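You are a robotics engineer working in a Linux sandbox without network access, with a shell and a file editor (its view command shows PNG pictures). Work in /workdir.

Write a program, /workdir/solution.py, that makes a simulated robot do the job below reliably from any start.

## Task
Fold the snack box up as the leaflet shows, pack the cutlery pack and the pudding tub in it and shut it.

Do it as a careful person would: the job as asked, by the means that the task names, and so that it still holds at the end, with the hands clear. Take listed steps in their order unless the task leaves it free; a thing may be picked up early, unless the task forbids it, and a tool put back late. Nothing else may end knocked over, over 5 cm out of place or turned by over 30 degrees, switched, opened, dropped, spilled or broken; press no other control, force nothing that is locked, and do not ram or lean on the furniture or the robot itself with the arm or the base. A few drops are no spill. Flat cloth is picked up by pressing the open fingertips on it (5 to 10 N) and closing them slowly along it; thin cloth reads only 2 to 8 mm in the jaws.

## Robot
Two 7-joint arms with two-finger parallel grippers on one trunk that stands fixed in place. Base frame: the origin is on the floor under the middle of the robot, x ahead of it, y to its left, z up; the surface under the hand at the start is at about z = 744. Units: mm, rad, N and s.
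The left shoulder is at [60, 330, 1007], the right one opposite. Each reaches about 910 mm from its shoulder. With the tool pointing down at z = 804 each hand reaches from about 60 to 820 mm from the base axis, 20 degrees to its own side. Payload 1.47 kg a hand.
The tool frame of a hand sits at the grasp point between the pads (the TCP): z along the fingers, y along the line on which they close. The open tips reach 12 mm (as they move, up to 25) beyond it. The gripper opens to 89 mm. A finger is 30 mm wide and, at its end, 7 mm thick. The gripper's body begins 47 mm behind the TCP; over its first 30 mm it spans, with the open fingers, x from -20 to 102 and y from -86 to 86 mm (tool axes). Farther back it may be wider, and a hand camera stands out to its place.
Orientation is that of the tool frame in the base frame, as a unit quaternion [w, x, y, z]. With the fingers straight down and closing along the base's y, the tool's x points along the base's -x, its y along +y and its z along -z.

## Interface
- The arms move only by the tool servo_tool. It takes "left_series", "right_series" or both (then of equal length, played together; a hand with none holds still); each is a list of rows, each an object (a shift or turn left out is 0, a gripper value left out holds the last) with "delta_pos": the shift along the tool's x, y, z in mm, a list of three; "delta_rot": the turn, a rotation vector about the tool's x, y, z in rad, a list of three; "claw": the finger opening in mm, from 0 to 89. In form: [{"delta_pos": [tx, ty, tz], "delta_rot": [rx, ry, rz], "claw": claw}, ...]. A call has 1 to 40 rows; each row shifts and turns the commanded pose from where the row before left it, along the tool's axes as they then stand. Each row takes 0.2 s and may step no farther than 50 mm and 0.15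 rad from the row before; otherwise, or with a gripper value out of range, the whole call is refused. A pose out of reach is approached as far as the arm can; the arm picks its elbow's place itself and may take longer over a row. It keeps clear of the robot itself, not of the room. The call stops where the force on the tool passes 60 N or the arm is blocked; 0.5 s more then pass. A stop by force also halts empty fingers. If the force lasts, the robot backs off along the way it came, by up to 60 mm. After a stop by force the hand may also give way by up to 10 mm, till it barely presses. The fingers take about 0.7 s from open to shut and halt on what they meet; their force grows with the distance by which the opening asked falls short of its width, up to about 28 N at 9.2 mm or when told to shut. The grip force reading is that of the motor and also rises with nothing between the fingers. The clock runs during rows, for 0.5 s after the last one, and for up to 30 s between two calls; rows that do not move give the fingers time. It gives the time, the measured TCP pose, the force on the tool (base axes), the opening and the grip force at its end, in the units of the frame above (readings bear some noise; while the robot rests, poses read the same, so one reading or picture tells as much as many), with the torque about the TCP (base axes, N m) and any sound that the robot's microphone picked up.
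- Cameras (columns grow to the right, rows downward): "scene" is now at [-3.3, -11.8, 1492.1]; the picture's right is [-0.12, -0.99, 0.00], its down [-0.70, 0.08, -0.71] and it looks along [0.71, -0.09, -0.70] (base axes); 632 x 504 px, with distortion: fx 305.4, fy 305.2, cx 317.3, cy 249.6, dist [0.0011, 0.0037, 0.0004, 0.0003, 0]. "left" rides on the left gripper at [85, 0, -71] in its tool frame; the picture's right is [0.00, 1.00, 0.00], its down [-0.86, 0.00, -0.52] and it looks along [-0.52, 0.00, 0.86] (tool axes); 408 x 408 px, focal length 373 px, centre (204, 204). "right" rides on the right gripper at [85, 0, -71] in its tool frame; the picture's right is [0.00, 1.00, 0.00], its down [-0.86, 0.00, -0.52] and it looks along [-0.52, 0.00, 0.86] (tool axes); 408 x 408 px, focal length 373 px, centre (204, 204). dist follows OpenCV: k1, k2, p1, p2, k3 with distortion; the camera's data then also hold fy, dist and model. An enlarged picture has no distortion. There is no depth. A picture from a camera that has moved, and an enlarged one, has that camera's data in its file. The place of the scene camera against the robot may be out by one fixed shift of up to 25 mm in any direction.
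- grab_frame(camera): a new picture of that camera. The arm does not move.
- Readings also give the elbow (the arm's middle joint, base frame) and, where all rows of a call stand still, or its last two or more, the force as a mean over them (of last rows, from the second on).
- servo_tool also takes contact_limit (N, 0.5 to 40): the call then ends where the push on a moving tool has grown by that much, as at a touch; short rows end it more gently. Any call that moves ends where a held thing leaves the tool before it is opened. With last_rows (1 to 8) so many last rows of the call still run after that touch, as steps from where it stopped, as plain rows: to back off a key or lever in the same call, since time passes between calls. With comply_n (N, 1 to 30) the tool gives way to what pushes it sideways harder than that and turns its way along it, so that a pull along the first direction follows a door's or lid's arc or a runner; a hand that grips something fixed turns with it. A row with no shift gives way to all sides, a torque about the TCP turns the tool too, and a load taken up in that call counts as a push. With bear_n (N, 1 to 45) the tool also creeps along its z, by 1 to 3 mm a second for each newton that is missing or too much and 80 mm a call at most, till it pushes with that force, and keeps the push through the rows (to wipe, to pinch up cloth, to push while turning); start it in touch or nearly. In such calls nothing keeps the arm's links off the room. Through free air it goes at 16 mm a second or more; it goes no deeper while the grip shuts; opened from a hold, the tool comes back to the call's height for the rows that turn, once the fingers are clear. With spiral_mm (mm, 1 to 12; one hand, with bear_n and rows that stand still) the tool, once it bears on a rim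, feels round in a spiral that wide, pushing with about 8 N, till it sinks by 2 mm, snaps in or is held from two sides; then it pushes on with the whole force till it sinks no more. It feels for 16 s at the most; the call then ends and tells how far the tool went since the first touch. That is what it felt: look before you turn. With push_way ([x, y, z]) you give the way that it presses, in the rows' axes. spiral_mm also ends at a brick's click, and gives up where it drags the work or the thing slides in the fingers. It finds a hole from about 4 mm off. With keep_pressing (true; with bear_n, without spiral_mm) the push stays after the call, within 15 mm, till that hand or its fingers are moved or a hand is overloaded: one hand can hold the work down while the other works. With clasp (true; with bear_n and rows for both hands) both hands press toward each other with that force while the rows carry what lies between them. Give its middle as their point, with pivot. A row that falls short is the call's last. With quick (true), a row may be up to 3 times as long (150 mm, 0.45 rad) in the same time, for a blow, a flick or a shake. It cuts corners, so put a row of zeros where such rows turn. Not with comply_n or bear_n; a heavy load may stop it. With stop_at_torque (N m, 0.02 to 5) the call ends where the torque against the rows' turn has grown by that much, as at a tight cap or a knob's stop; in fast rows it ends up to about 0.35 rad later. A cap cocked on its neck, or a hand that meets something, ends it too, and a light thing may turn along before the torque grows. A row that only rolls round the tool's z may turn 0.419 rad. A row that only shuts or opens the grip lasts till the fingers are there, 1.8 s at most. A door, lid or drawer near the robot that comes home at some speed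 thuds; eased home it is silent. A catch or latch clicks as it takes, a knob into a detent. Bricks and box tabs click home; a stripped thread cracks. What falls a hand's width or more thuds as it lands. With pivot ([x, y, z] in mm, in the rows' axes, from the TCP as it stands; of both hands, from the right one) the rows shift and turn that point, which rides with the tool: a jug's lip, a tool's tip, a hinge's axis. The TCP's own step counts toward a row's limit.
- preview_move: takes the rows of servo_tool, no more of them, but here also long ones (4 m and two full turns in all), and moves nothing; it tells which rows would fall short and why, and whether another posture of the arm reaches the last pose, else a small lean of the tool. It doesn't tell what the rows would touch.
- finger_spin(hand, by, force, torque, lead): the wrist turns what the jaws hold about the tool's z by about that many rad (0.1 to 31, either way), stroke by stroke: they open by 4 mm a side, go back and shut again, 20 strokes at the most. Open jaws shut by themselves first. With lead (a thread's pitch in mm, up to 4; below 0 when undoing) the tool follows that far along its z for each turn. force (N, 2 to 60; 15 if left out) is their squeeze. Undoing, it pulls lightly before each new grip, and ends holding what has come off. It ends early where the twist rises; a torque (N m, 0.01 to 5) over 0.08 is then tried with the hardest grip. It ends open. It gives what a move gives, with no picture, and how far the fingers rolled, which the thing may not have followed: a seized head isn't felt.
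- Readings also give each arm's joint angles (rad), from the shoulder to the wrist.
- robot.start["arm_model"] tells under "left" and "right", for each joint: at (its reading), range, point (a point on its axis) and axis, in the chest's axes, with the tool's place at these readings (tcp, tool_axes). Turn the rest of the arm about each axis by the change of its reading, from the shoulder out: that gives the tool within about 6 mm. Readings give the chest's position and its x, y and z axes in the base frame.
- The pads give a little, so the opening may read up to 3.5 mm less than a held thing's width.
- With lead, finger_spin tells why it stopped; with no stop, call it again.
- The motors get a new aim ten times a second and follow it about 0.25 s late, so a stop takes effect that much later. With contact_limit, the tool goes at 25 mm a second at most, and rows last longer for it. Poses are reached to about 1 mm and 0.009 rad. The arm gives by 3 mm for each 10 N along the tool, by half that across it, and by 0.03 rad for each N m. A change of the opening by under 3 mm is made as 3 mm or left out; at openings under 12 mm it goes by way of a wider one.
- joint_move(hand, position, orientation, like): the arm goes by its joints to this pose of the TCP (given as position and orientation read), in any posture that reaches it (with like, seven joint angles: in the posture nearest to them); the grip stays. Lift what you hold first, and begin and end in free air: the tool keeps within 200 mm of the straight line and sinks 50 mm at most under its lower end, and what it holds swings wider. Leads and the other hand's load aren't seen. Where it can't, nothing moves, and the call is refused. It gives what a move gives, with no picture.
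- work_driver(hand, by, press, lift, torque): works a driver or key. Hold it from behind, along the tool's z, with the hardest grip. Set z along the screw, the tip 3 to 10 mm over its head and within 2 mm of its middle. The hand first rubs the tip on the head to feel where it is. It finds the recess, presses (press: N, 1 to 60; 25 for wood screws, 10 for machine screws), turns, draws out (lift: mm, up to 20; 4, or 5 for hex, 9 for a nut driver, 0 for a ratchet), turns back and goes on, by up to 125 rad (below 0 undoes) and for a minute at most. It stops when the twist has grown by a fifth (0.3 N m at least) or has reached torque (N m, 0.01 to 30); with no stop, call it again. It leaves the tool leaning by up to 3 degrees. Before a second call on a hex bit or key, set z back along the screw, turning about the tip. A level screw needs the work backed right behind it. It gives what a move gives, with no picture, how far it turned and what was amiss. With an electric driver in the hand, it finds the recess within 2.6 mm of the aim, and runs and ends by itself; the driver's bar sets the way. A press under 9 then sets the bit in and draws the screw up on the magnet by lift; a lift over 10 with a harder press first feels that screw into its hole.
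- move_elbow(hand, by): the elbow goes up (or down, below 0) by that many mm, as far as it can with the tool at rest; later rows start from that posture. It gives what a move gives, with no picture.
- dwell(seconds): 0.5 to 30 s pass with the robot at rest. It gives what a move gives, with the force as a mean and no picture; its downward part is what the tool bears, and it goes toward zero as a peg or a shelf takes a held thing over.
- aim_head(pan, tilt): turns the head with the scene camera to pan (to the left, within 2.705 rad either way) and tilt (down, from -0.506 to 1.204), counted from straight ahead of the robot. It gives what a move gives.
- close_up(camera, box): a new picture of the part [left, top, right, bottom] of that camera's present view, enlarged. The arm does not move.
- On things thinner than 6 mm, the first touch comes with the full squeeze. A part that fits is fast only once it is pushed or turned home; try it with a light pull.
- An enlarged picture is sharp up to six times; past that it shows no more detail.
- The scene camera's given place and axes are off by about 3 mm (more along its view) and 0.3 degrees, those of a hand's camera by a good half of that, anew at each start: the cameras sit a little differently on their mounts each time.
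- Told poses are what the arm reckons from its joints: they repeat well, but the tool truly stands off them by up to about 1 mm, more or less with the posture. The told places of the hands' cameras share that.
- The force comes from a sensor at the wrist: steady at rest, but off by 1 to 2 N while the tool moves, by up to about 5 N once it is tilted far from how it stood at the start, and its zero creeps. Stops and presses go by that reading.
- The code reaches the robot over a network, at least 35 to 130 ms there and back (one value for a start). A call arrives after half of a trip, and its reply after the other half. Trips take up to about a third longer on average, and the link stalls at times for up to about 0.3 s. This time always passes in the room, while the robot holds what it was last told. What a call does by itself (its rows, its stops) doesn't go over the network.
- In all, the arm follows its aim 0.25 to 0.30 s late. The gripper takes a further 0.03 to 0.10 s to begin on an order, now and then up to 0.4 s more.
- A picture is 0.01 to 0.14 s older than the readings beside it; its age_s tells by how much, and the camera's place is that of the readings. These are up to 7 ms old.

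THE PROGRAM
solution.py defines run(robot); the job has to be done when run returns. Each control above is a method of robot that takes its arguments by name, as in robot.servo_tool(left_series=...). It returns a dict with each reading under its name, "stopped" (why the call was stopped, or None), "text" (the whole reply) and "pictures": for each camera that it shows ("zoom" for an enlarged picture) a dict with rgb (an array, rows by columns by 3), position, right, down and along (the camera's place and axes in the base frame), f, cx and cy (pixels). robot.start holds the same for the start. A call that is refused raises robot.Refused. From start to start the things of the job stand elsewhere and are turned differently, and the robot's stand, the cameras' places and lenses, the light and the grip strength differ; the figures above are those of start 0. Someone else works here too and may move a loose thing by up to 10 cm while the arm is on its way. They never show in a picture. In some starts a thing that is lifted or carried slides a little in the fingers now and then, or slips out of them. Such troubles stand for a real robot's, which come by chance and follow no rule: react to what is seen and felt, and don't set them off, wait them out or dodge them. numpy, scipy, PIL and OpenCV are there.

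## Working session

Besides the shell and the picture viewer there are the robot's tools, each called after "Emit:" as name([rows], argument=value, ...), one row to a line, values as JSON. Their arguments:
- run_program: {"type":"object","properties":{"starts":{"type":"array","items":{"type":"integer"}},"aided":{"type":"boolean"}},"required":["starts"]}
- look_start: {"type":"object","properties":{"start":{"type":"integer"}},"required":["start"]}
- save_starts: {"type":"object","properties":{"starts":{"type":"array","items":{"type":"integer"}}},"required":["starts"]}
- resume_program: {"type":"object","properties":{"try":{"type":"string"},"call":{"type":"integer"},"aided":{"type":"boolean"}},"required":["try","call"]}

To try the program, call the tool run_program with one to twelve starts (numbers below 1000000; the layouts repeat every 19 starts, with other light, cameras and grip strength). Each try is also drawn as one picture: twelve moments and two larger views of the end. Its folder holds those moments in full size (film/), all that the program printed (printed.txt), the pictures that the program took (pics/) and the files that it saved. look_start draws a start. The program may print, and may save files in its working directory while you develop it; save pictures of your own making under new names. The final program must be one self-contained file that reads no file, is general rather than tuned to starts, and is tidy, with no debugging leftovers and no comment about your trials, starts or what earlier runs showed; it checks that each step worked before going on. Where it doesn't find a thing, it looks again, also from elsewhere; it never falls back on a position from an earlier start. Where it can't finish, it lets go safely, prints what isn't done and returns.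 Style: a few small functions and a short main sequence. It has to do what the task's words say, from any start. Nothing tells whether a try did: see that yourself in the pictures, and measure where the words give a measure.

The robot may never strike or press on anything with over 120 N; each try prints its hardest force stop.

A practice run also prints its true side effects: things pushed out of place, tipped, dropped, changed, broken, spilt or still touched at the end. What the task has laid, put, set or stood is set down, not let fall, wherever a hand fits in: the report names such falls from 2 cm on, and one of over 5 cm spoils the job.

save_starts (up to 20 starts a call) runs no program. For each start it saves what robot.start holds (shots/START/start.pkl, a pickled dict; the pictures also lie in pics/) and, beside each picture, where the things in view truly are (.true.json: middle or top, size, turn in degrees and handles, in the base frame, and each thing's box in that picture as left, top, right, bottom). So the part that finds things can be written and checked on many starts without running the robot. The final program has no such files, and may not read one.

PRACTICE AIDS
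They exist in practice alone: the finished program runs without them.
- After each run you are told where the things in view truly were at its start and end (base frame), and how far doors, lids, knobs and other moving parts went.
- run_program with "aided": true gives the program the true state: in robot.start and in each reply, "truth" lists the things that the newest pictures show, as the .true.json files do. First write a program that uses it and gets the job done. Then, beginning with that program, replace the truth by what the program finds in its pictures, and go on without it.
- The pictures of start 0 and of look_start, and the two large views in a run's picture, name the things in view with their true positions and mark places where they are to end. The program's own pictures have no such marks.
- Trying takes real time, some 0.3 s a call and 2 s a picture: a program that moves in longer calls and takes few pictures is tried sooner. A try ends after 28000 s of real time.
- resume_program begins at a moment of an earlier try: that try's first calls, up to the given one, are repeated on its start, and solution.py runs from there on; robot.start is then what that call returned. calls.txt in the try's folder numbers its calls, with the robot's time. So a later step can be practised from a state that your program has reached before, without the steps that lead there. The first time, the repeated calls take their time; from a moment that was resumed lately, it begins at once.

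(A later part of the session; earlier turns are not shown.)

View /workdir/runs/136_start203/film.png

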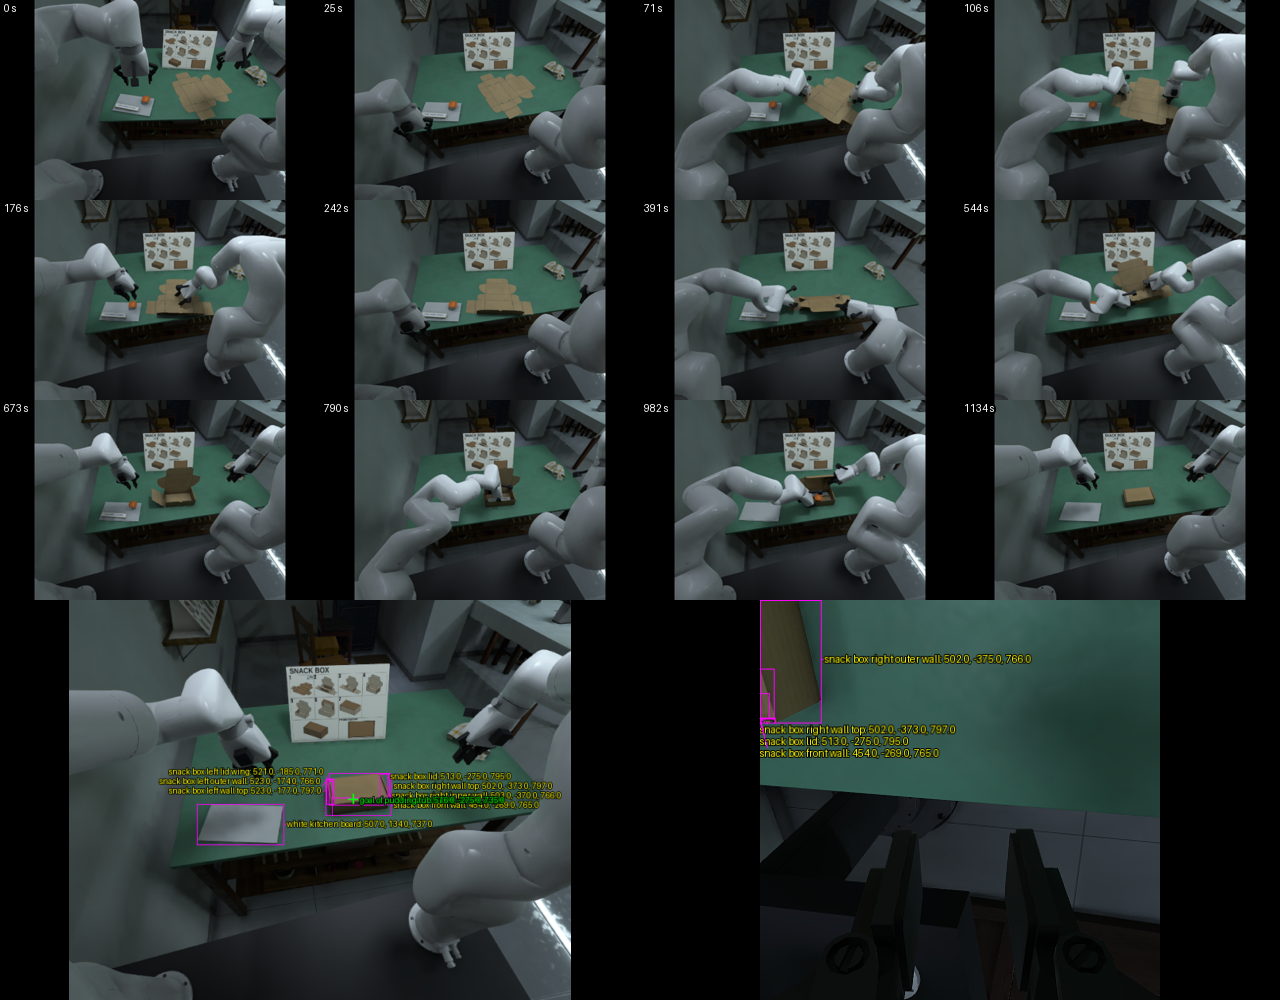

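Emit:
run_program(starts=[210,211,212,213,214,215,216,217,218])

```text
start 210: the program ran to its end; ended at 1089 s after 497 calls; force stops 0; side effects: none; picture: runs/137_start210/film.png
truly, at the start (base frame, mm): snack box middle [440.0, -171.0, 742.0], turned -68.0 degrees; cutlery pack middle [669.0, 250.0, 757.0], turned -121.0 degrees; snack box inside top [443.0, -169.0, 743.0], turned -68.0 degrees; pudding tub middle [679.0, 113.0, 767.0], turned 151.0 degrees; snack box right front ear middle [404.0, -319.0, 742.0], turned to -0.0 degrees (shut 90.0, open 0.0); snack box right outer wall middle [488.0, -294.0, 742.0], turned to -0.0 degrees (shut 90.0, open 0.0); snack box front wall middle [357.0, -204.0, 742.0], turned to 0.0 degrees (shut 90.0, open 0.0); snack box right wall top middle [501.0, -324.0, 742.0], turned to -0.0 degrees (shut 90.0, open 0.0); snack box left inner wall middle [366.0, 13.0, 742.0], turned to -0.0 degrees (shut 90.0, open 0.0); snack box left lid wing middle [564.0, 3.0, 742.0], turned to 0.0 degrees (shut 90.0, open 0.0); white kitchen board middle [687.0, 200.0, 745.0], turned 151.0 degrees; snack box left back ear middle [475.0, -23.0, 742.0], turned to 0.0 degrees (shut 90.0, open 0.0); snack box right inner wall middle [513.0, -355.0, 742.0], turned to 0.0 degrees (shut 90.0, open 0.0); snack box left wall top middle [379.0, -17.0, 742.0], turned to -0.0 degrees (shut 90.0, open 0.0); snack box right back ear middle [567.0, -254.0, 742.0], turned to 0.0 degrees (shut 90.0, open 0.0); snack box back wall middle [523.0, -138.0, 742.0], turned to -0.0 degrees (shut 90.0, open 0.0)
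truly, at the end (base frame, mm): snack box middle [509.0, -181.0, 742.0], turned -100.0 degrees; cutlery pack middle [546.0, -185.0, 751.0], turned 82.0 degrees; snack box inside top [513.0, -182.0, 743.0], turned -100.0 degrees; pudding tub middle [504.0, -182.0, 761.0], turned 154.0 degrees; snack box right wall top middle [491.0, -278.0, 804.0], turned to 88.4 degrees (shut 90.0, open 0.0); snack box left wall top middle [527.0, -84.0, 804.0], turned to 88.5 degrees (shut 90.0, open 0.0); snack box right outer wall middle [491.0, -280.0, 773.0], turned to 89.6 degrees (shut 90.0, open 0.0); snack box left outer wall middle [527.0, -82.0, 773.0], turned to 89.6 degrees (shut 90.0, open 0.0); snack box right inner wall middle [492.0, -275.0, 774.0], turned to 90.9 degrees (shut 90.0, open 0.0); snack box right lid wing middle [492.0, -270.0, 779.0], turned to 95.0 degrees (shut 90.0, open 0.0); snack box left inner wall middle [526.0, -87.0, 774.0], turned to 90.8 degrees (shut 90.0, open 0.0); snack box left lid wing middle [525.0, -92.0, 779.0], turned to 95.3 degrees (shut 90.0, open 0.0); white kitchen board middle [687.0, 200.0, 745.0], turned 151.0 degrees; snack box lid middle [509.0, -181.0, 802.0], turned to 91.0 degrees (shut 90.0, open 0.0); snack box front wall middle [451.0, -170.0, 773.0], turned to 89.4 degrees (shut 90.0, open 0.0); snack box tuck flap middle [453.0, -171.0, 772.0], turned to 88.6 degrees (shut 90.0, open 0.0)
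truly, parts that move: snack box right front ear turns from 90 (shut) to 0 (open) degrees: -0 at the start, -16.2 to 158.2 on the way, 89.7 at the end; snack box right outer wall turns from 90 (shut) to 0 (open) degrees: -0 at the start, -0 to 90.6 on the way, 89.6 at the end; snack box front wall turns from 90 (shut) to 0 (open) degrees: 0 at the start, 0 to 145.2 on the way, 89.4 at the end; snack box right wall top turns from 90 (shut) to 0 (open) degrees: -0 at the start, -0 to 103.5 on the way, 88.4 at the end; snack box left inner wall turns from 90 (shut) to 0 (open) degrees: -0 at the start, -0.2 to 106.6 on the way, 90.8 at the end; snack box left lid wing turns from 90 (shut) to 0 (open) degrees: 0 at the start, 0 to 159.9 on the way, 95.3 at the end; snack box left back ear turns from 90 (shut) to 0 (open) degrees: 0 at the start, -10.1 to 155.9 on the way, 89.7 at the end; snack box right inner wall turns from 90 (shut) to 0 (open) degrees: 0 at the start, 0 to 106.5 on the way, 90.9 at the end
Trying to pack the pudding tub: a finger landed on the pudding tub.
The snack box is folded, packed and shut.

start 211: the program ran to its end; ended at 1042 s after 465 calls; force stops 0; side effects: none; picture: runs/137_start211/film.png
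truly, at the start (base frame, mm): snack box middle [510.0, -139.0, 749.0], turned -66.0 degrees; cutlery pack middle [619.0, 188.0, 764.0], turned -29.0 degrees; snack box inside top [513.0, -138.0, 750.0], turned -66.0 degrees; pudding tub middle [755.0, 202.0, 774.0], turned -117.0 degrees; snack box left inner wall middle [429.0, 42.0, 749.0], turned to 0.0 degrees (shut 90.0, open 0.0); snack box front wall middle [428.0, -175.0, 749.0], turned to 0.0 degrees (shut 90.0, open 0.0); snack box left wall top middle [442.0, 12.0, 749.0], turned to 0.0 degrees (shut 90.0, open 0.0); snack box right front ear middle [480.0, -289.0, 749.0], turned to -0.0 degrees (shut 90.0, open 0.0); snack box left outer wall middle [456.0, -19.0, 749.0], turned to -0.0 degrees (shut 90.0, open 0.0); snack box left back ear middle [539.0, 10.0, 749.0], turned to 0.0 degrees (shut 90.0, open 0.0); snack box left front ear middle [379.0, -61.0, 749.0], turned to -0.0 degrees (shut 90.0, open 0.0); snack box right outer wall middle [563.0, -260.0, 749.0], turned to -0.0 degrees (shut 90.0, open 0.0); snack box left lid wing middle [626.0, 40.0, 749.0], turned to 0.0 degrees (shut 90.0, open 0.0); snack box right wall top middle [577.0, -290.0, 749.0], turned to 0.0 degrees (shut 90.0, open 0.0); white kitchen board middle [668.0, 207.0, 752.0], turned -117.0 degrees; snack box back wall middle [591.0, -103.0, 749.0], turned to -0.0 degrees (shut 90.0, open 0.0)
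truly, at the end (base frame, mm): snack box middle [514.0, -175.0, 749.0], turned -99.0 degrees; cutlery pack middle [550.0, -183.0, 758.0], turned -97.0 degrees; snack box inside top [518.0, -176.0, 750.0], turned -99.0 degrees; pudding tub middle [507.0, -174.0, 768.0], turned -115.0 degrees; snack box left wall top middle [530.0, -77.0, 811.0], turned to 88.6 degrees (shut 90.0, open 0.0); snack box right wall top middle [498.0, -272.0, 811.0], turned to 89.1 degrees (shut 90.0, open 0.0); snack box left outer wall middle [530.0, -75.0, 780.0], turned to 89.6 degrees (shut 90.0, open 0.0); white kitchen board middle [668.0, 207.0, 752.0], turned -117.0 degrees; snack box right outer wall middle [497.0, -275.0, 780.0], turned to 89.6 degrees (shut 90.0, open 0.0); snack box left inner wall middle [529.0, -80.0, 780.0], turned to 90.7 degrees (shut 90.0, open 0.0); snack box left lid wing middle [528.0, -85.0, 785.0], turned to 94.9 degrees (shut 90.0, open 0.0); snack box right inner wall middle [498.0, -269.0, 780.0], turned to 90.3 degrees (shut 90.0, open 0.0); snack box right lid wing middle [498.0, -264.0, 785.0], turned to 93.9 degrees (shut 90.0, open 0.0); snack box lid middle [514.0, -175.0, 809.0], turned to 90.9 degrees (shut 90.0, open 0.0); snack box front wall middle [456.0, -165.0, 779.0], turned to 89.3 degrees (shut 90.0, open 0.0); snack box tuck flap middle [458.0, -166.0, 779.0], turned to 88.7 degrees (shut 90.0, open 0.0)
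truly, parts that move: snack box left inner wall turns from 90 (shut) to 0 (open) degrees: 0 at the start, -0.2 to 106.3 on the way, 90.7 at the end; snack box front wall turns from 90 (shut) to 0 (open) degrees: 0 at the start, 0 to 146.8 on the way, 89.3 at the end; snack box left wall top turns from 90 (shut) to 0 (open) degrees: 0 at the start, -0.4 to 103.6 on the way, 88.6 at the end; snack box right front ear turns from 90 (shut) to 0 (open) degrees: -0 at the start, -20.9 to 160.3 on the way, 90 at the end; snack box left outer wall turns from 90 (shut) to 0 (open) degrees: -0 at the start, -0 to 90.5 on the way, 89.6 at the end; snack box left back ear turns from 90 (shut) to 0 (open) degrees: 0 at the start, -11.4 to 156 on the way, 89.5 at the end; snack box left front ear turns from 90 (shut) to 0 (open) degrees: -0 at the start, -20.9 to 156.8 on the way, 89.5 at the end; snack box right outer wall turns from 90 (shut) to 0 (open) degrees: -0 at the start, -0 to 90.6 on the way, 89.6 at the end
The snack box is folded, packed and shut.

start 212: the program ran to its end; ended at 1277 s after 717 calls; force stops 0; side effects: none; picture: runs/137_start212/film.png
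truly, at the start (base frame, mm): snack box middle [547.0, -224.0, 734.0], turned -104.0 degrees; cutlery pack middle [583.0, 107.0, 750.0], turned -34.0 degrees; snack box inside top [551.0, -225.0, 735.0], turned -104.0 degrees; pudding tub middle [720.0, 110.0, 759.0], turned -122.0 degrees; snack box right front ear middle [432.0, -324.0, 734.0], turned to -0.0 degrees (shut 90.0, open 0.0); snack box right outer wall middle [516.0, -352.0, 734.0], turned to -0.0 degrees (shut 90.0, open 0.0); snack box right wall top middle [508.0, -385.0, 734.0], turned to -0.0 degrees (shut 90.0, open 0.0); snack box front wall middle [461.0, -203.0, 734.0], turned to 0.0 degrees (shut 90.0, open 0.0); snack box right inner wall middle [500.0, -416.0, 734.0], turned to 0.0 degrees (shut 90.0, open 0.0); white kitchen board middle [634.0, 123.0, 737.0], turned -122.0 degrees; snack box left front ear middle [492.0, -82.0, 734.0], turned to -0.0 degrees (shut 90.0, open 0.0); snack box left inner wall middle [595.0, -32.0, 734.0], turned to 0.0 degrees (shut 90.0, open 0.0); snack box left wall top middle [587.0, -64.0, 734.0], turned to 0.0 degrees (shut 90.0, open 0.0); snack box right back ear middle [603.0, -366.0, 734.0], turned to 0.0 degrees (shut 90.0, open 0.0); snack box left outer wall middle [579.0, -96.0, 734.0], turned to -0.0 degrees (shut 90.0, open 0.0); snack box back wall middle [634.0, -245.0, 734.0], turned to -0.0 degrees (shut 90.0, open 0.0)
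truly, at the end (base frame, mm): snack box middle [502.0, -203.0, 734.0], turned -99.0 degrees; cutlery pack middle [538.0, -210.0, 744.0], turned -96.0 degrees; snack box inside top [506.0, -204.0, 735.0], turned -99.0 degrees; pudding tub middle [722.0, 112.0, 759.0], turned -119.0 degrees; snack box right lid wing middle [543.0, -327.0, 855.0], turned to 0.6 degrees (shut 90.0, open 0.0); snack box left lid wing middle [578.0, -97.0, 855.0], turned to 0.6 degrees (shut 90.0, open 0.0); white kitchen board middle [634.0, 123.0, 737.0], turned -122.0 degrees; snack box right wall top middle [487.0, -301.0, 797.0], turned to 88.8 degrees (shut 90.0, open 0.0); snack box left wall top middle [517.0, -105.0, 797.0], turned to 88.9 degrees (shut 90.0, open 0.0); snack box right outer wall middle [487.0, -303.0, 766.0], turned to 89.6 degrees (shut 90.0, open 0.0); snack box right inner wall middle [487.0, -298.0, 766.0], turned to 90.5 degrees (shut 90.0, open 0.0); snack box tuck flap middle [562.0, -212.0, 939.0], turned to -0.3 degrees (shut 90.0, open 0.0); snack box lid middle [561.0, -212.0, 854.0], turned to -0.2 degrees (shut 90.0, open 0.0); snack box front wall middle [444.0, -194.0, 765.0], turned to 89.4 degrees (shut 90.0, open 0.0); snack box back wall middle [560.0, -212.0, 766.0], turned to 89.5 degrees (shut 90.0, open 0.0)
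truly, parts that move: snack box right front ear turns from 90 (shut) to 0 (open) degrees: -0 at the start, -12.3 to 157.9 on the way, 89.5 at the end; snack box right outer wall turns from 90 (shut) to 0 (open) degrees: -0 at the start, -0 to 90.5 on the way, 89.6 at the end; snack box right wall top turns from 90 (shut) to 0 (open) degrees: -0 at the start, -0 to 103.4 on the way, 88.8 at the end; snack box front wall turns from 90 (shut) to 0 (open) degrees: 0 at the start, 0 to 144 on the way, 89.4 at the end; snack box right inner wall turns from 90 (shut) to 0 (open) degrees: 0 at the start, 0 to 105.9 on the way, 90.5 at the end; snack box left front ear turns from 90 (shut) to 0 (open) degrees: -0 at the start, -12.3 to 163.5 on the way, 89.5 at the end; snack box left inner wall turns from 90 (shut) to 0 (open) degrees: 0 at the start, -0.3 to 106.3 on the way, 90.8 at the end; snack box left wall top turns from 90 (shut) to 0 (open) degrees: 0 at the start, -1 to 103.1 on the way, 88.9 at the end
Trying to pack the pudding tub: the pudding tub is not in the jaws.
Trying to pack the pudding tub: the pudding tub is not in the jaws.
Trying to pack the pudding tub: the pudding tub is not in the jaws.
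Trying to pack the pudding tub: the pudding tub is not in the jaws.
Trying to pack the pudding tub: the pudding tub is not in the jaws.
Not done: pack the pudding tub, fold the tuck flap, fold the right wing, fold the left wing, shut the lid

start 213: the program ran to its end; ended at 1038 s after 461 calls; force stops 0; side effects: none; picture: runs/137_start213/film.png
truly, at the start (base frame, mm): snack box middle [521.0, -176.0, 735.0], turned -95.0 degrees; cutlery pack middle [557.0, 112.0, 750.0], turned -25.0 degrees; snack box inside top [525.0, -177.0, 736.0], turned -95.0 degrees; pudding tub middle [692.0, 136.0, 760.0], turned -113.0 degrees; snack box front wall middle [432.0, -168.0, 735.0], turned to 0.0 degrees (shut 90.0, open 0.0); snack box right front ear middle [421.0, -292.0, 735.0], turned to -0.0 degrees (shut 90.0, open 0.0); snack box right outer wall middle [508.0, -308.0, 735.0], turned to -0.0 degrees (shut 90.0, open 0.0); snack box right wall top middle [505.0, -341.0, 735.0], turned to 0.0 degrees (shut 90.0, open 0.0); snack box right inner wall middle [502.0, -373.0, 735.0], turned to 0.0 degrees (shut 90.0, open 0.0); snack box right back ear middle [596.0, -308.0, 735.0], turned to 0.0 degrees (shut 90.0, open 0.0); snack box back wall middle [610.0, -185.0, 735.0], turned to -0.0 degrees (shut 90.0, open 0.0); snack box left front ear middle [445.0, -44.0, 735.0], turned to -0.0 degrees (shut 90.0, open 0.0); snack box left inner wall middle [539.0, 21.0, 735.0], turned to 0.0 degrees (shut 90.0, open 0.0); snack box left outer wall middle [533.0, -45.0, 735.0], turned to -0.0 degrees (shut 90.0, open 0.0); white kitchen board middle [605.0, 135.0, 738.0], turned -113.0 degrees; snack box left wall top middle [536.0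, -12.0, 735.0], turned to 0.0 degrees (shut 90.0, open 0.0)
truly, at the end (base frame, mm): snack box middle [503.0, -203.0, 735.0], turned -98.0 degrees; cutlery pack middle [538.0, -206.0, 744.0], turned -95.0 degrees; snack box inside top [507.0, -203.0, 736.0], turned -98.0 degrees; pudding tub middle [494.0, -203.0, 754.0], turned -104.0 degrees; white kitchen board middle [605.0, 135.0, 738.0], turned -113.0 degrees; snack box left wall top middle [517.0, -105.0, 797.0], turned to 88.3 degrees (shut 90.0, open 0.0); snack box right wall top middle [489.0, -301.0, 797.0], turned to 88.8 degrees (shut 90.0, open 0.0); snack box left outer wall middle [517.0, -103.0, 766.0], turned to 89.6 degrees (shut 90.0, open 0.0); snack box left front ear middle [484.0, -101.0, 765.0], turned to 89.5 degrees (shut 90.0, open 0.0); snack box right outer wall middle [489.0, -303.0, 766.0], turned to 89.6 degrees (shut 90.0, open 0.0); snack box left inner wall middle [517.0, -108.0, 767.0], turned to 91.0 degrees (shut 90.0, open 0.0); snack box left lid wing middle [515.0, -114.0, 772.0], turned to 95.9 degrees (shut 90.0, open 0.0); snack box right inner wall middle [489.0, -298.0, 767.0], turned to 90.5 degrees (shut 90.0, open 0.0); snack box right lid wing middle [489.0, -292.0, 772.0], turned to 94.5 degrees (shut 90.0, open 0.0); snack box lid middle [503.0, -203.0, 795.0], turned to 90.9 degrees (shut 90.0, open 0.0); snack box front wall middle [445.0, -195.0, 766.0], turned to 89.3 degrees (shut 90.0, open 0.0)
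truly, parts that move: snack box front wall turns from 90 (shut) to 0 (open) degrees: 0 at the start, 0 to 143.3 on the way, 89.3 at the end; snack box right front ear turns from 90 (shut) to 0 (open) degrees: -0 at the start, -11 to 157.1 on the way, 89.5 at the end; snack box right outer wall turns from 90 (shut) to 0 (open) degrees: -0 at the start, -0 to 90.5 on the way, 89.6 at the end; snack box right wall top turns from 90 (shut) to 0 (open) degrees: 0 at the start, 0 to 103 on the way, 88.8 at the end; snack box right inner wall turns from 90 (shut) to 0 (open) degrees: 0 at the start, 0 to 106.2 on the way, 90.5 at the end; snack box right back ear turns from 90 (shut) to 0 (open) degrees: 0 at the start, -1.3 to 150.3 on the way, 89.5 at the end; snack box back wall turns from 90 (shut) to 0 (open) degrees: -0 at the start, -0 to 93.3 on the way, 91.1 at the end; snack box left front ear turns from 90 (shut) to 0 (open) degrees: -0 at the start, -11 to 159.7 on the way, 89.5 at the end
The snack box is folded, packed and shut.

start 214: the program ran to its end; ended at 1073 s after 480 calls; force stops 0; side effects: none; picture: runs/137_start214/film.png
truly, at the start (base frame, mm): snack box middle [550.0, -377.0, 751.0], turned -106.0 degrees; cutlery pack middle [693.0, 66.0, 766.0], turned -81.0 degrees; snack box inside top [554.0, -379.0, 752.0], turned -106.0 degrees; pudding tub middle [788.0, -32.0, 776.0], turned -169.0 degrees; snack box front wall middle [464.0, -353.0, 751.0], turned to 0.0 degrees (shut 90.0, open 0.0); snack box right front ear middle [432.0, -473.0, 751.0], turned to -0.0 degrees (shut 90.0, open 0.0); snack box right outer wall middle [514.0, -504.0, 751.0], turned to -0.0 degrees (shut 90.0, open 0.0);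 snack box left front ear middle [500.0, -234.0, 751.0], turned to -0.0 degrees (shut 90.0, open 0.0); snack box left inner wall middle [604.0, -187.0, 751.0], turned to 0.0 degrees (shut 90.0, open 0.0); snack box right wall top middle [505.0, -537.0, 751.0], turned to -0.0 degrees (shut 90.0, open 0.0); snack box left wall top middle [595.0, -218.0, 751.0], turned to 0.0 degrees (shut 90.0, open 0.0); snack box right inner wall middle [496.0, -568.0, 751.0], turned to 0.0 degrees (shut 90.0, open 0.0); snack box left outer wall middle [586.0, -251.0, 751.0], turned to -0.0 degrees (shut 90.0, open 0.0); white kitchen board middle [739.0, 40.0, 754.0], turned -169.0 degrees; snack box back wall middle [636.0, -402.0, 751.0], turned to -0.0 degrees (shut 90.0, open 0.0); snack box right back ear middle [601.0, -521.0, 751.0], turned to 0.0 degrees (shut 90.0, open 0.0)
truly, at the end (base frame, mm): snack box middle [576.0, -234.0, 751.0], turned -93.0 degrees; cutlery pack middle [611.0, -236.0, 760.0], turned -91.0 degrees; snack box inside top [580.0, -234.0, 752.0], turned -93.0 degrees; pudding tub middle [567.0, -232.0, 770.0], turned -148.0 degrees; snack box right wall top middle [571.0, -333.0, 813.0], turned to 88.7 degrees (shut 90.0, open 0.0); snack box left wall top middle [582.0, -136.0, 813.0], turned to 88.6 degrees (shut 90.0, open 0.0); snack box right outer wall middle [571.0, -335.0, 782.0], turned to 89.6 degrees (shut 90.0, open 0.0); snack box left front ear middle [549.0, -134.0, 781.0], turned to 89.5 degrees (shut 90.0, open 0.0); snack box left outer wall middle [582.0, -133.0, 782.0], turned to 89.6 degrees (shut 90.0, open 0.0); snack box right inner wall middle [571.0, -330.0, 783.0], turned to 90.7 degrees (shut 90.0, open 0.0); snack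 box right lid wing middle [571.0, -324.0, 788.0], turned to 95.4 degrees (shut 90.0, open 0.0); snack box left lid wing middle [581.0, -144.0, 788.0], turned to 94.6 degrees (shut 90.0, open 0.0); white kitchen board middle [739.0, 40.0, 754.0], turned -169.0 degrees; snack box lid middle [576.0, -234.0, 811.0], turned to 91.0 degrees (shut 90.0, open 0.0); snack box front wall middle [517.0, -231.0, 782.0], turned to 89.4 degrees (shut 90.0, open 0.0); snack box tuck flap middle [519.0, -231.0, 781.0], turned to 88.6 degrees (shut 90.0, open 0.0)
truly, parts that move: snack box front wall turns from 90 (shut) to 0 (open) degrees: 0 at the start, 0 to 147.6 on the way, 89.4 at the end; snack box right front ear turns from 90 (shut) to 0 (open) degrees: -0 at the start, -23.4 to 159.6 on the way, 89.5 at the end; snack box right outer wall turns from 90 (shut) to 0 (open) degrees: -0 at the start, -0 to 90.5 on the way, 89.6 at the end; snack box left front ear turns from 90 (shut) to 0 (open) degrees: -0 at the start, -23.4 to 156.5 on the way, 89.5 at the end; snack box left inner wall turns from 90 (shut) to 0 (open) degrees: 0 at the start, -0.3 to 106 on the way, 90.7 at the end; snack box right wall top turns from 90 (shut) to 0 (open) degrees: -0 at the start, -0 to 103.5 on the way, 88.7 at the end; snack box left wall top turns from 90 (shut) to 0 (open) degrees: 0 at the start, -0.4 to 103.9 on the way, 88.6 at the end; snack box right inner wall turns from 90 (shut) to 0 (open) degrees: 0 at the start, 0 to 100.6 on the way, 90.7 at the end
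The snack box is folded, packed and shut.

start 215: the program ran to its end; ended at 1192 s after 616 calls; force stops 0; side effects: none; picture: runs/137_start215/film.png
truly, at the start (base frame, mm): snack box middle [428.0, -80.0, 743.0], turned -77.0 degrees; cutlery pack middle [473.0, 196.0, 760.0], turned 89.0 degrees; snack box inside top [432.0, -79.0, 744.0], turned -77.0 degrees; pudding tub middle [396.0, 310.0, 768.0], turned 1.0 degrees; white kitchen board middle [432.0, 230.0, 747.0], turned 1.0 degrees; snack box front wall middle [341.0, -100.0, 743.0], turned to -0.0 degrees (shut 90.0, open 0.0); snack box left inner wall middle [385.0, 113.0, 743.0], turned to -0.0 degrees (shut 90.0, open 0.0); snack box right front ear middle [370.0, -221.0, 743.0], turned to -0.0 degrees (shut 90.0, open 0.0); snack box left front ear middle [315.0, 22.0, 743.0], turned to -0.0 degrees (shut 90.0, open 0.0); snack box left wall top middle [392.0, 81.0, 743.0], turned to -0.0 degrees (shut 90.0, open 0.0); snack box back wall middle [516.0, -61.0, 743.0], turned to 0.0 degrees (shut 90.0, open 0.0); snack box right outer wall middle [457.0, -209.0, 743.0], turned to 0.0 degrees (shut 90.0, open 0.0); snack box left outer wall middle [399.0, 48.0, 743.0], turned to 0.0 degrees (shut 90.0, open 0.0); snack box left back ear middle [487.0, 60.0, 743.0], turned to 0.0 degrees (shut 90.0, open 0.0); snack box right wall top middle [465.0, -242.0, 743.0], turned to -0.0 degrees (shut 90.0, open 0.0); snack box right back ear middle [541.0, -182.0, 743.0], turned to 0.0 degrees (shut 90.0, open 0.0)
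truly, at the end (base frame, mm): snack box middle [513.0, -186.0, 743.0], turned -97.0 degrees; cutlery pack middle [549.0, -192.0, 752.0], turned 85.0 degrees; snack box inside top [517.0, -186.0, 744.0], turned -97.0 degrees; pudding tub middle [507.0, -185.0, 762.0], turned -108.0 degrees; snack box left wall top middle [525.0, -88.0, 805.0], turned to 88.1 degrees (shut 90.0, open 0.0); snack box right wall top middle [500.0, -284.0, 805.0], turned to 88.2 degrees (shut 90.0, open 0.0); white kitchen board middle [419.0, 229.0, 746.0], turned 13.0 degrees; snack box left outer wall middle [525.0, -85.0, 774.0], turned to 89.6 degrees (shut 90.0, open 0.0); snack box left front ear middle [492.0, -84.0, 772.0], turned to 89.7 degrees (shut 90.0, open 0.0); snack box right outer wall middle [500.0, -286.0, 774.0], turned to 89.6 degrees (shut 90.0, open 0.0); snack box left inner wall middle [524.0, -91.0, 774.0], turned to 91.2 degrees (shut 90.0, open 0.0); snack box left lid wing middle [523.0, -96.0, 779.0], turned to 95.9 degrees (shut 90.0, open 0.0); snack box right inner wall middle [501.0, -281.0, 774.0], turned to 91.1 degrees (shut 90.0, open 0.0); snack box right lid wing middle [501.0, -275.0, 779.0], turned to 95.2 degrees (shut 90.0, open 0.0); snack box lid middle [513.0, -186.0, 803.0], turned to 91.0 degrees (shut 90.0, open 0.0); snack box front wall middle [454.0, -178.0, 773.0], turned to 89.4 degrees (shut 90.0, open 0.0)
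truly, parts that move: snack box front wall turns from 90 (shut) to 0 (open) degrees: -0 at the start, -0 to 146.7 on the way, 89.4 at the end; snack box left inner wall turns from 90 (shut) to 0 (open) degrees: -0 at the start, -0.2 to 93.7 on the way, 91.2 at the end; snack box right front ear turns from 90 (shut) to 0 (open) degrees: -0 at the start, -20.6 to 159.6 on the way, 89.5 at the end; snack box left front ear turns from 90 (shut) to 0 (open) degrees: -0 at the start, -20.6 to 161.6 on the way, 89.7 at the end; snack box left wall top turns from 90 (shut) to 0 (open) degrees: -0 at the start, -0.3 to 103.2 on the way, 88.1 at the end; snack box back wall turns from 90 (shut) to 0 (open) degrees: 0 at the start, 0 to 94 on the way, 91 at the end; snack box right outer wall turns from 90 (shut) to 0 (open) degrees: 0 at the start, 0 to 90.6 on the way, 89.6 at the end; snack box left outer wall turns from 90 (shut) to 0 (open) degrees: 0 at the start, -1.5 to 90.6 on the way, 89.6 at the end
Trying to raise the back wall: the back wall does not stand.
The snack box is folded, packed and shut.

start 216: the program ran to its end; ended at 1123 s after 508 calls; force stops 0; side effects: none; picture: runs/137_start216/film.png
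truly, at the start (base frame, mm): snack box middle [558.0, -281.0, 737.0], turned -85.0 degrees; cutlery pack middle [785.0, -23.0, 753.0], turned 150.0 degrees; snack box inside top [562.0, -280.0, 738.0], turned -85.0 degrees; pudding tub middle [649.0, -36.0, 763.0], turned 62.0 degrees; snack box right front ear middle [481.0, -412.0, 737.0], turned to 0.0 degrees (shut 90.0, open 0.0); snack box right outer wall middle [570.0, -412.0, 737.0], turned to -0.0 degrees (shut 90.0, open 0.0); snack box right wall top middle [573.0, -445.0, 737.0], turned to -0.0 degrees (shut 90.0, open 0.0); snack box right inner wall middle [576.0, -478.0, 737.0], turned to 0.0 degrees (shut 90.0, open 0.0); snack box left inner wall middle [540.0, -83.0, 737.0], turned to -0.0 degrees (shut 90.0, open 0.0); snack box front wall middle [469.0, -289.0, 737.0], turned to 0.0 degrees (shut 90.0, open 0.0); snack box left wall top middle [543.0, -116.0, 737.0], turned to -0.1 degrees (shut 90.0, open 0.0); snack box right back ear middle [657.0, -397.0, 737.0], turned to -0.0 degrees (shut 90.0, open 0.0); snack box left outer wall middle [546.0, -149.0, 737.0], turned to 0.0 degrees (shut 90.0, open 0.0); snack box left front ear middle [459.0, -165.0, 737.0], turned to -0.0 degrees (shut 90.0, open 0.0); snack box back wall middle [647.0, -273.0, 737.0], turned to 0.0 degrees (shut 90.0, open 0.0); snack box left back ear middle [634.0, -149.0, 737.0], turned to -0.0 degrees (shut 90.0, open 0.0)
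truly, at the end (base frame, mm): snack box middle [499.0, -258.0, 737.0], turned -98.0 degrees; cutlery pack middle [536.0, -261.0, 746.0], turned 84.0 degrees; snack box inside top [503.0, -259.0, 738.0], turned -98.0 degrees; pudding tub middle [490.0, -256.0, 756.0], turned 86.0 degrees; snack box right wall top middle [485.0, -356.0, 799.0], turned to 88.8 degrees (shut 90.0, open 0.0); snack box left wall top middle [513.0, -160.0, 799.0], turned to 88.5 degrees (shut 90.0, open 0.0); snack box right outer wall middle [484.0, -358.0, 768.0], turned to 89.6 degrees (shut 90.0, open 0.0); snack box left outer wall middle [514.0, -158.0, 768.0], turned to 89.6 degrees (shut 90.0, open 0.0); snack box left front ear middle [481.0, -156.0, 767.0], turned to 89.6 degrees (shut 90.0, open 0.0); snack box right inner wall middle [485.0, -353.0, 769.0], turned to 90.5 degrees (shut 90.0, open 0.0); snack box right lid wing middle [485.0, -347.0, 774.0], turned to 95.3 degrees (shut 90.0, open 0.0); snack box left lid wing middle [511.0, -168.0, 774.0], turned to 95.0 degrees (shut 90.0, open 0.0); white kitchen board middle [738.0, -39.0, 740.0], turned 63.0 degrees; snack box lid middle [499.0, -258.0, 797.0], turned to 91.0 degrees (shut 90.0, open 0.0); snack box front wall middle [441.0, -249.0, 768.0], turned to 89.4 degrees (shut 90.0, open 0.0); snack box tuck flap middle [443.0, -250.0, 767.0], turned to 88.6 degrees (shut 90.0, open 0.0)
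truly, parts that move: snack box right front ear turns from 90 (shut) to 0 (open) degrees: 0 at the start, -7.5 to 159.8 on the way, 89.5 at the end; snack box right outer wall turns from 90 (shut) to 0 (open) degrees: -0 at the start, -0 to 90.6 on the way, 89.6 at the end; snack box right wall top turns from 90 (shut) to 0 (open) degrees: -0 at the start, -0 to 103.4 on the way, 88.8 at the end; snack box right inner wall turns from 90 (shut) to 0 (open) degrees: 0 at the start, 0 to 106.7 on the way, 90.5 at the end; snack box left inner wall turns from 90 (shut) to 0 (open) degrees: -0 at the start, -0.2 to 106.7 on the way, 90.9 at the end; snack box front wall turns from 90 (shut) to 0 (open) degrees: 0 at the start, 0 to 146.1 on the way, 89.4 at the end; snack box left wall top turns from 90 (shut) to 0 (open) degrees: -0.1 at the start, -0.3 to 103.4 on the way, 88.5 at the end; snack box right back ear turns from 90 (shut) to 0 (open) degrees: -0 at the start, -1.3 to 155.4 on the way, 89.5 at the end
The snack box is folded, packed and shut.

start 217: the program ran to its end; ended at 1106 s after 504 calls; force stops 0; side effects: none; picture: runs/137_start217/film.png
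truly, at the start (base frame, mm): snack box middle [562.0, -78.0, 740.0], turned -115.0 degrees; cutlery pack middle [658.0, 341.0, 755.0], turned -62.0 degrees; snack box inside top [565.0, -79.0, 741.0], turned -115.0 degrees; pudding tub middle [780.0, 278.0, 765.0], turned -150.0 degrees; snack box front wall middle [481.0, -41.0, 740.0], turned to 0.0 degrees (shut 90.0, open 0.0); snack box right front ear middle [430.0, -154.0, 740.0], turned to -0.0 degrees (shut 90.0, open 0.0); snack box right outer wall middle [507.0, -198.0, 740.0], turned to -0.0 degrees (shut 90.0, open 0.0); snack box right wall top middle [493.0, -228.0, 740.0], turned to -0.0 degrees (shut 90.0, open 0.0); snack box right inner wall middle [480.0, -258.0, 740.0], turned to -0.0 degrees (shut 90.0, open 0.0); snack box back wall middle [643.0, -115.0, 740.0], turned to -0.0 degrees (shut 90.0, open 0.0); snack box right back ear middle [590.0, -227.0, 740.0], turned to 0.0 degrees (shut 90.0, open 0.0); snack box left front ear middle [533.0, 72.0, 740.0], turned to -0.0 degrees (shut 90.0, open 0.0); snack box left outer wall middle [617.0, 43.0, 740.0], turned to -0.0 degrees (shut 90.0, open 0.0); snack box left wall top middle [630.0, 73.0, 740.0], turned to 0.0 degrees (shut 90.0, open 0.0); snack box left back ear middle [693.0, -1.0, 740.0], turned to 0.0 degrees (shut 90.0, open 0.0); snack box lid middle [724.0, -151.0, 740.0], turned to -0.0 degrees (shut 90.0, open 0.0)
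truly, at the end (base frame, mm): snack box middle [581.0, -157.0, 740.0], turned -94.0 degrees; cutlery pack middle [619.0, -159.0, 749.0], turned -92.0 degrees; snack box inside top [585.0, -157.0, 741.0], turned -94.0 degrees; pudding tub middle [574.0, -158.0, 759.0], turned -150.0 degrees; snack box left wall top middle [588.0, -58.0, 802.0], turned to 88.8 degrees (shut 90.0, open 0.0); snack box right wall top middle [574.0, -255.0, 802.0], turned to 88.3 degrees (shut 90.0, open 0.0); snack box left outer wall middle [588.0, -56.0, 771.0], turned to 89.6 degrees (shut 90.0, open 0.0); snack box left front ear middle [555.0, -56.0, 770.0], turned to 89.5 degrees (shut 90.0, open 0.0); snack box right outer wall middle [574.0, -258.0, 771.0], turned to 89.6 degrees (shut 90.0, open 0.0); snack box left inner wall middle [588.0, -61.0, 772.0], turned to 90.5 degrees (shut 90.0, open 0.0); snack box left lid wing middle [587.0, -67.0, 777.0], turned to 95.7 degrees (shut 90.0, open 0.0); snack box right inner wall middle [574.0, -252.0, 772.0], turned to 91.0 degrees (shut 90.0, open 0.0); snack box right lid wing middle [574.0, -247.0, 777.0], turned to 93.7 degrees (shut 90.0, open 0.0); white kitchen board middle [710.0, 330.0, 743.0], turned -150.0 degrees; snack box lid middle [581.0, -157.0, 800.0], turned to 91.0 degrees (shut 90.0, open 0.0); snack box front wall middle [522.0, -153.0, 771.0], turned to 89.4 degrees (shut 90.0, open 0.0)
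truly, parts that move: snack box front wall turns from 90 (shut) to 0 (open) degrees: 0 at the start, 0 to 143.1 on the way, 89.4 at the end; snack box right front ear turns from 90 (shut) to 0 (open) degrees: -0 at the start, -10.6 to 157.6 on the way, 89.5 at the end; snack box right outer wall turns from 90 (shut) to 0 (open) degrees: -0 at the start, -0 to 90.6 on the way, 89.6 at the end; snack box right wall top turns from 90 (shut) to 0 (open) degrees: -0 at the start, -0 to 102.9 on the way, 88.3 at the end; snack box right inner wall turns from 90 (shut) to 0 (open) degrees: -0 at the start, -0 to 96.9 on the way, 91 at the end; snack box back wall turns from 90 (shut) to 0 (open) degrees: -0 at the start, -0 to 93 on the way, 91 at the end; snack box right back ear turns from 90 (shut) to 0 (open) degrees: 0 at the start, -1.3 to 153.4 on the way, 89.5 at the end; snack box left front ear turns from 90 (shut) to 0 (open) degrees: -0 at the start, -10.6 to 162.6 on the way, 89.5 at the end
The snack box is folded, packed and shut.

start 218: the program ran to its end; ended at 1287 s after 762 calls; force stops 0; side effects: snack pudding broken; picture: runs/137_start218/film.png
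truly, at the start (base frame, mm): snack box middle [439.0, -170.0, 742.0], turned -31.0 degrees; cutlery pack middle [537.0, 278.0, 758.0], turned 154.0 degrees; snack box inside top [441.0, -166.0, 743.0], turned -31.0 degrees; pudding tub middle [401.0, 256.0, 767.0], turned 66.0 degrees; snack box right inner wall middle [609.0, -271.0, 742.0], turned to 0.0 degrees (shut 90.0, open 0.0); snack box right wall top middle [581.0, -254.0, 742.0], turned to -0.0 degrees (shut 90.0, open 0.0); snack box right outer wall middle [553.0, -237.0, 742.0], turned to -0.0 degrees (shut 90.0, open 0.0); snack box right front ear middle [501.0, -309.0, 742.0], turned to -0.0 degrees (shut 90.0, open 0.0); snack box right back ear middle [591.0, -158.0, 742.0], turned to 0.0 degrees (shut 90.0, open 0.0); snack box front wall middle [393.0, -247.0, 742.0], turned to 0.0 degrees (shut 90.0, open 0.0); white kitchen board middle [489.0, 255.0, 745.0], turned 66.0 degrees; snack box back wall middle [485.0, -93.0, 742.0], turned to -0.0 degrees (shut 90.0, open 0.0); snack box right lid wing middle [630.0, -75.0, 742.0], turned to 0.0 degrees (shut 90.0, open 0.0); snack box left lid wing middle [431.0, 44.0, 742.0], turned to 0.0 degrees (shut 90.0, open 0.0); snack box tuck flap middle [574.0, 56.0, 742.0], turned to -0.0 degrees (shut 90.0, open 0.0); snack box lid middle [530.0, -17.0, 742.0], turned to 0.0 degrees (shut 90.0, open 0.0)
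truly, at the end (base frame, mm): snack box middle [516.0, -174.0, 742.0], turned -99.0 degrees; cutlery pack middle [553.0, -179.0, 752.0], turned 84.0 degrees; snack box inside top [520.0, -175.0, 743.0], turned -99.0 degrees; pudding tub middle [408.0, 259.0, 767.0], turned 66.0 degrees; snack box left lid wing middle [589.0, -68.0, 863.0], turned to 0.8 degrees (shut 90.0, open 0.0); snack box right lid wing middle [553.0, -297.0, 863.0], turned to 0.2 degrees (shut 90.0, open 0.0); snack box right wall top middle [501.0, -272.0, 804.0], turned to 88.2 degrees (shut 90.0, open 0.0); snack box left wall top middle [531.0, -77.0, 804.0], turned to 88.9 degrees (shut 90.0, open 0.0); white kitchen board middle [489.0, 255.0, 745.0], turned 66.0 degrees; snack box right outer wall middle [501.0, -274.0, 773.0], turned to 89.6 degrees (shut 90.0, open 0.0); snack box right inner wall middle [501.0, -269.0, 774.0], turned to 91.1 degrees (shut 90.0, open 0.0); snack box left inner wall middle [531.0, -80.0, 774.0], turned to 90.6 degrees (shut 90.0, open 0.0); snack box tuck flap middle [566.0, -182.0, 947.0], turned to -0.1 degrees (shut 90.0, open 0.0); snack box lid middle [571.0, -183.0, 862.0], turned to 4.1 degrees (shut 90.0, open 0.0); snack box front wall middle [458.0, -165.0, 773.0], turned to 89.5 degrees (shut 90.0, open 0.0); snack box back wall middle [574.0, -183.0, 773.0], turned to 89.4 degrees (shut 90.0, open 0.0)
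truly, parts that move: snack box right inner wall turns from 90 (shut) to 0 (open) degrees: 0 at the start, 0 to 106.2 on the way, 91.1 at the end; snack box right wall top turns from 90 (shut) to 0 (open) degrees: -0 at the start, -0.1 to 101.5 on the way, 88.2 at the end; snack box right outer wall turns from 90 (shut) to 0 (open) degrees: -0 at the start, -0 to 90.6 on the way, 89.6 at the end; snack box right front ear turns from 90 (shut) to 0 (open) degrees: -0 at the start, -20.3 to 159.9 on the way, 89.5 at the end; snack box right back ear turns from 90 (shut) to 0 (open) degrees: 0 at the start, -1.3 to 153.7 on the way, 89.5 at the end; snack box front wall turns from 90 (shut) to 0 (open) degrees: 0 at the start, 0 to 146.6 on the way, 89.5 at the end; snack box back wall turns from 90 (shut) to 0 (open) degrees: -0 at the start, -0 to 91.7 on the way, 89.4 at the end; snack box right lid wing turns from 90 (shut) to 0 (open) degrees: 0 at the start, -0.1 to 4.7 on the way, 0.2 at the end
Trying to pack the pudding tub: the pudding tub is not in the jaws.
Trying to pack the pudding tub: the pudding tub is not in the jaws.
Trying to pack the pudding tub: the pudding tub is not in the jaws.
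Trying to pack the pudding tub: the pudding tub is not in the jaws.
Trying to pack the pudding tub: the pudding tub is not in the jaws.
Not done: pack the pudding tub, fold the tuck flap, fold the right wing, fold the left wing, shut the lid
```

```bash
cd /workdir && cat src/g_packing.py
```

```text
# ---------------------------------------------------------------- packing

Thing = namedtuple("Thing", "name mark mark_size mark_gaps height width squeeze berth way_in way_out")
PACK = Thing("cutlery pack", blue_lettering, (8, 121), 16, 17, 32, 0.6, berth=((0, -11, 10), 0),
             way_in=((-15, 95), (0, 65), (0, 0)), way_out=((0, 60), (-15, 110)))
TUB = Thing("pudding tub", orange_lid, (55, 55), 2, 36, 54, 1.2, berth=((0, -4, 14), -90),
            way_in=((-20, 105), (-12, 80), (-12, 13), (-5, 2), (3, 2), (0, 0)), way_out=((-13, 50), (-43, 120)))
BOARD, TUB_PITCH = 8, 28
TRAY_HOLD = tip_at((97, -15, WALL + CARD), 7, 25, camera=0, spot=(-15, 0))


def search_table(arms, eyes, thing):
    """Goes over the table in enlarged pictures, again with the hands elsewhere if they hide the thing."""
    for raised in (False, True):
        for side in SIDES:
            high = arms.to_base(side, shifted(arms.parking(side), u=-100, v=-30, z=120))
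            arms.take_posture(side, high if raised else ASIDE[side])
        for u, v in itertools.product((-350, -550, -150, 300), (130, -70, 330)):
            found = eyes.spot(thing, arms.frame[0] + arms.frame[1] @ vec(u, v, 0), 190, BOARD + thing.height)
            if found:
                return found
    raise Setback(f"the {thing.name} is not in view")


def grip_on(arms, side, thing, top, direction):
    """The pose that grips a thing low down and across its width, and how far the hand leans along the thing."""
    to_shoulder = (SHOULDER[side] - top)[:2]
    distance, box_distance = np.linalg.norm(to_shoulder), np.linalg.norm((SHOULDER[side] - arms.frame[0])[:2])
    if thing is TUB:
        pitch, roll, point, skew = TUB_PITCH, 0, top - vec(4, 0, 24), -120 * side * (distance < 500)
    else:
        lean, skew = lean_to_reach(distance), wrap(direction - bearing(to_shoulder), 180)
        pitch, roll = max(lean * cos(skew), lean_to_reach(box_distance)), lean * sin(skew)
        point = top - Z * min(11.5, 15 - 20 * abs(sin(roll)) - 12 * sin(pitch))
    pose = turned(tip_at(point, pitch, roll, claw=thing.width), top, Z, bearing(to_shoulder) + skew)
    return arms.to_box(side, pose), pitch


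def berth_of(thing, pitch):
    point, heading = thing.berth
    return turned(tip_at(point, pitch, claw=thing.width), point, Z, heading)


def squeeze(arms, side):
    """The grip force, as a mean of three readings."""
    forces = []
    for _ in range(3):
        arms.wait(0.5)
        forces.append(arms.reading(side, "grasp_force"))
    return np.mean(forces)


def grip_lightly(arms, side, thing):
    """Shuts the jaws a little farther each time, until they just bear on a thing that a firm grip would crush."""
    for claw in thing.width + np.arange(3, -4, -0.2):
        arms.play({side: [shifted(arms.aim[side], claw=opening) for opening in (claw + 4, claw)]})
        if arms.reading(side, "grasp_force") > 0.2 and squeeze(arms, side) > thing.squeeze:
            return
    raise Setback(f"the {thing.name} is not in the jaws")


def beside_box(pose):
    return shifted(pose, u=max(0, 290 - pose.p[0]))


def pick_up(arms, eyes, thing):
    """Finds a thing, measures it again from above and grips it; gives the hand and its lean."""
    found = search_table(arms, eyes, thing)
    side = RIGHT if (found[0] - arms.frame[0]) @ arms.frame[1][:, 0] > 0 else LEFT
    grip, pitch = grip_on(arms, side, thing, *found)
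    wide = thing.width + 32
    arms.take_posture(-side, ASIDE[-side])
    arms.park(side)
    arms.approach(side, beside_box(shifted(grip, z=170, claw=wide)), shifted(grip, z=170, claw=wide))
    found = find_mark(eyes.picture(NAME[side]), eyes.palette, thing, found[0][2])
    require(found, f"the {thing.name} is not under the hand")
    grip, pitch = grip_on(arms, side, thing, *found)
    arms.approach(side, shifted(grip, z=thing.height + 8, claw=wide))
    if arms.feel_way(side, shifted(grip, claw=wide)):
        require(arms.pose(side).p[2] < grip.p[2] + 4, f"a finger landed on the {thing.name}")
        arms.move(side, shifted(arms.pose(side), z=3, claw=wide))
    grip_lightly(arms, side, thing)
    return side, pitch


def place_in_box(arms, eyes, thing):
    """Where a thing lies in the tray (u, v), or None."""
    found = eyes.spot(thing, arms.frame[0], 130, CARD + thing.height)
    if found:
        u, v, _ = (found[0] - arms.frame[0]) @ arms.frame[1]
        if abs(u) < 85 and abs(v) < 52:
            return u, v
    return None


def carry_in(arms, eyes, side, thing, berth):
    way_in = [shifted(berth, v=v, z=z) for v, z in thing.way_in]
    lifted = shifted(arms.pose(side), z=45, claw=berth.claw)
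    arms.move(side, lifted, step=15)
    arms.move(side, beside_box(lifted), shifted(berth, u=270, v=-50, z=45), step=20)
    eyes.look()
    require(squeeze(arms, side) > 0.2, f"the {thing.name} slipped out")
    arms.move(side, shifted(way_in[0], u=200, v=-20), way_in[0], step=20)
    arms.feel_way(side, *way_in[1:])
    require(arms.pose(side).p[2] < berth.p[2] + 8, f"the {thing.name} is caught on the way in")


def put_back(arms, side, grip):
    clear, lifted = shifted(arms.pose(side), z=110 - arms.pose(side).p[2], claw=grip.claw), shifted(grip, z=45)
    arms.move(side, clear, beside_box(clear), beside_box(lifted), lifted, step=20)
    arms.feel_way(side, grip)


def pack(arms, eyes, thing):
    """Sets a thing down in the tray, or back where it lay if it does not go in."""
    if place_in_box(arms, eyes, thing):
        return
    side, pitch = pick_up(arms, eyes, thing)
    grip, free = arms.aim[side], thing.width * 1.27
    berth = shifted(berth_of(thing, pitch), claw=grip.claw)
    try:
        carry_in(arms, eyes, side, thing, berth)
    except Setback:
        if squeeze(arms, side) > 0.2:
            put_back(arms, side, arms.to_box(side, grip))
        raise
    arms.grip(side, free)
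    way_out = [shifted(berth, v=v, z=z, claw=free) for v, z in thing.way_out]
    arms.move(side, *way_out, shifted(way_out[-1], u=270, v=-20), step=25)
    for side in SIDES:
        arms.park(side)
    eyes.look()
    require(place_in_box(arms, eyes, thing), f"the {thing.name} is not seen in the box")


def make_room(arms, eyes):
    """Pushes the cutlery pack to the back wall, so that the tub fits in front of it."""
    path = [tip_at((8, v, 11), 12, lean, camera=0, spot=(15, 0)) for v, lean in ((-41, -3), (-10, 0), (14, 11))]
    arms.press(LEFT, TRAY_HOLD, 8)
    arms.approach(RIGHT, shifted(path[0], u=200, z=130), shifted(path[0], z=110), shifted(path[0], z=60))
    arms.feel_way(RIGHT, path[0])
    require(arms.pose(RIGHT).p[2] < path[0].p[2] + 4, "there is no gap in front of the cutlery pack")
    arms.feel_way(RIGHT, *path[1:])
    arms.park(RIGHT, path[1], shifted(path[1], z=110), shifted(path[0], u=200, z=130))
    arms.lift_off(LEFT)
    eyes.look()
    place = place_in_box(arms, eyes, PACK)
    require(place and place[1] > 28, "the cutlery pack is not at the back")
```

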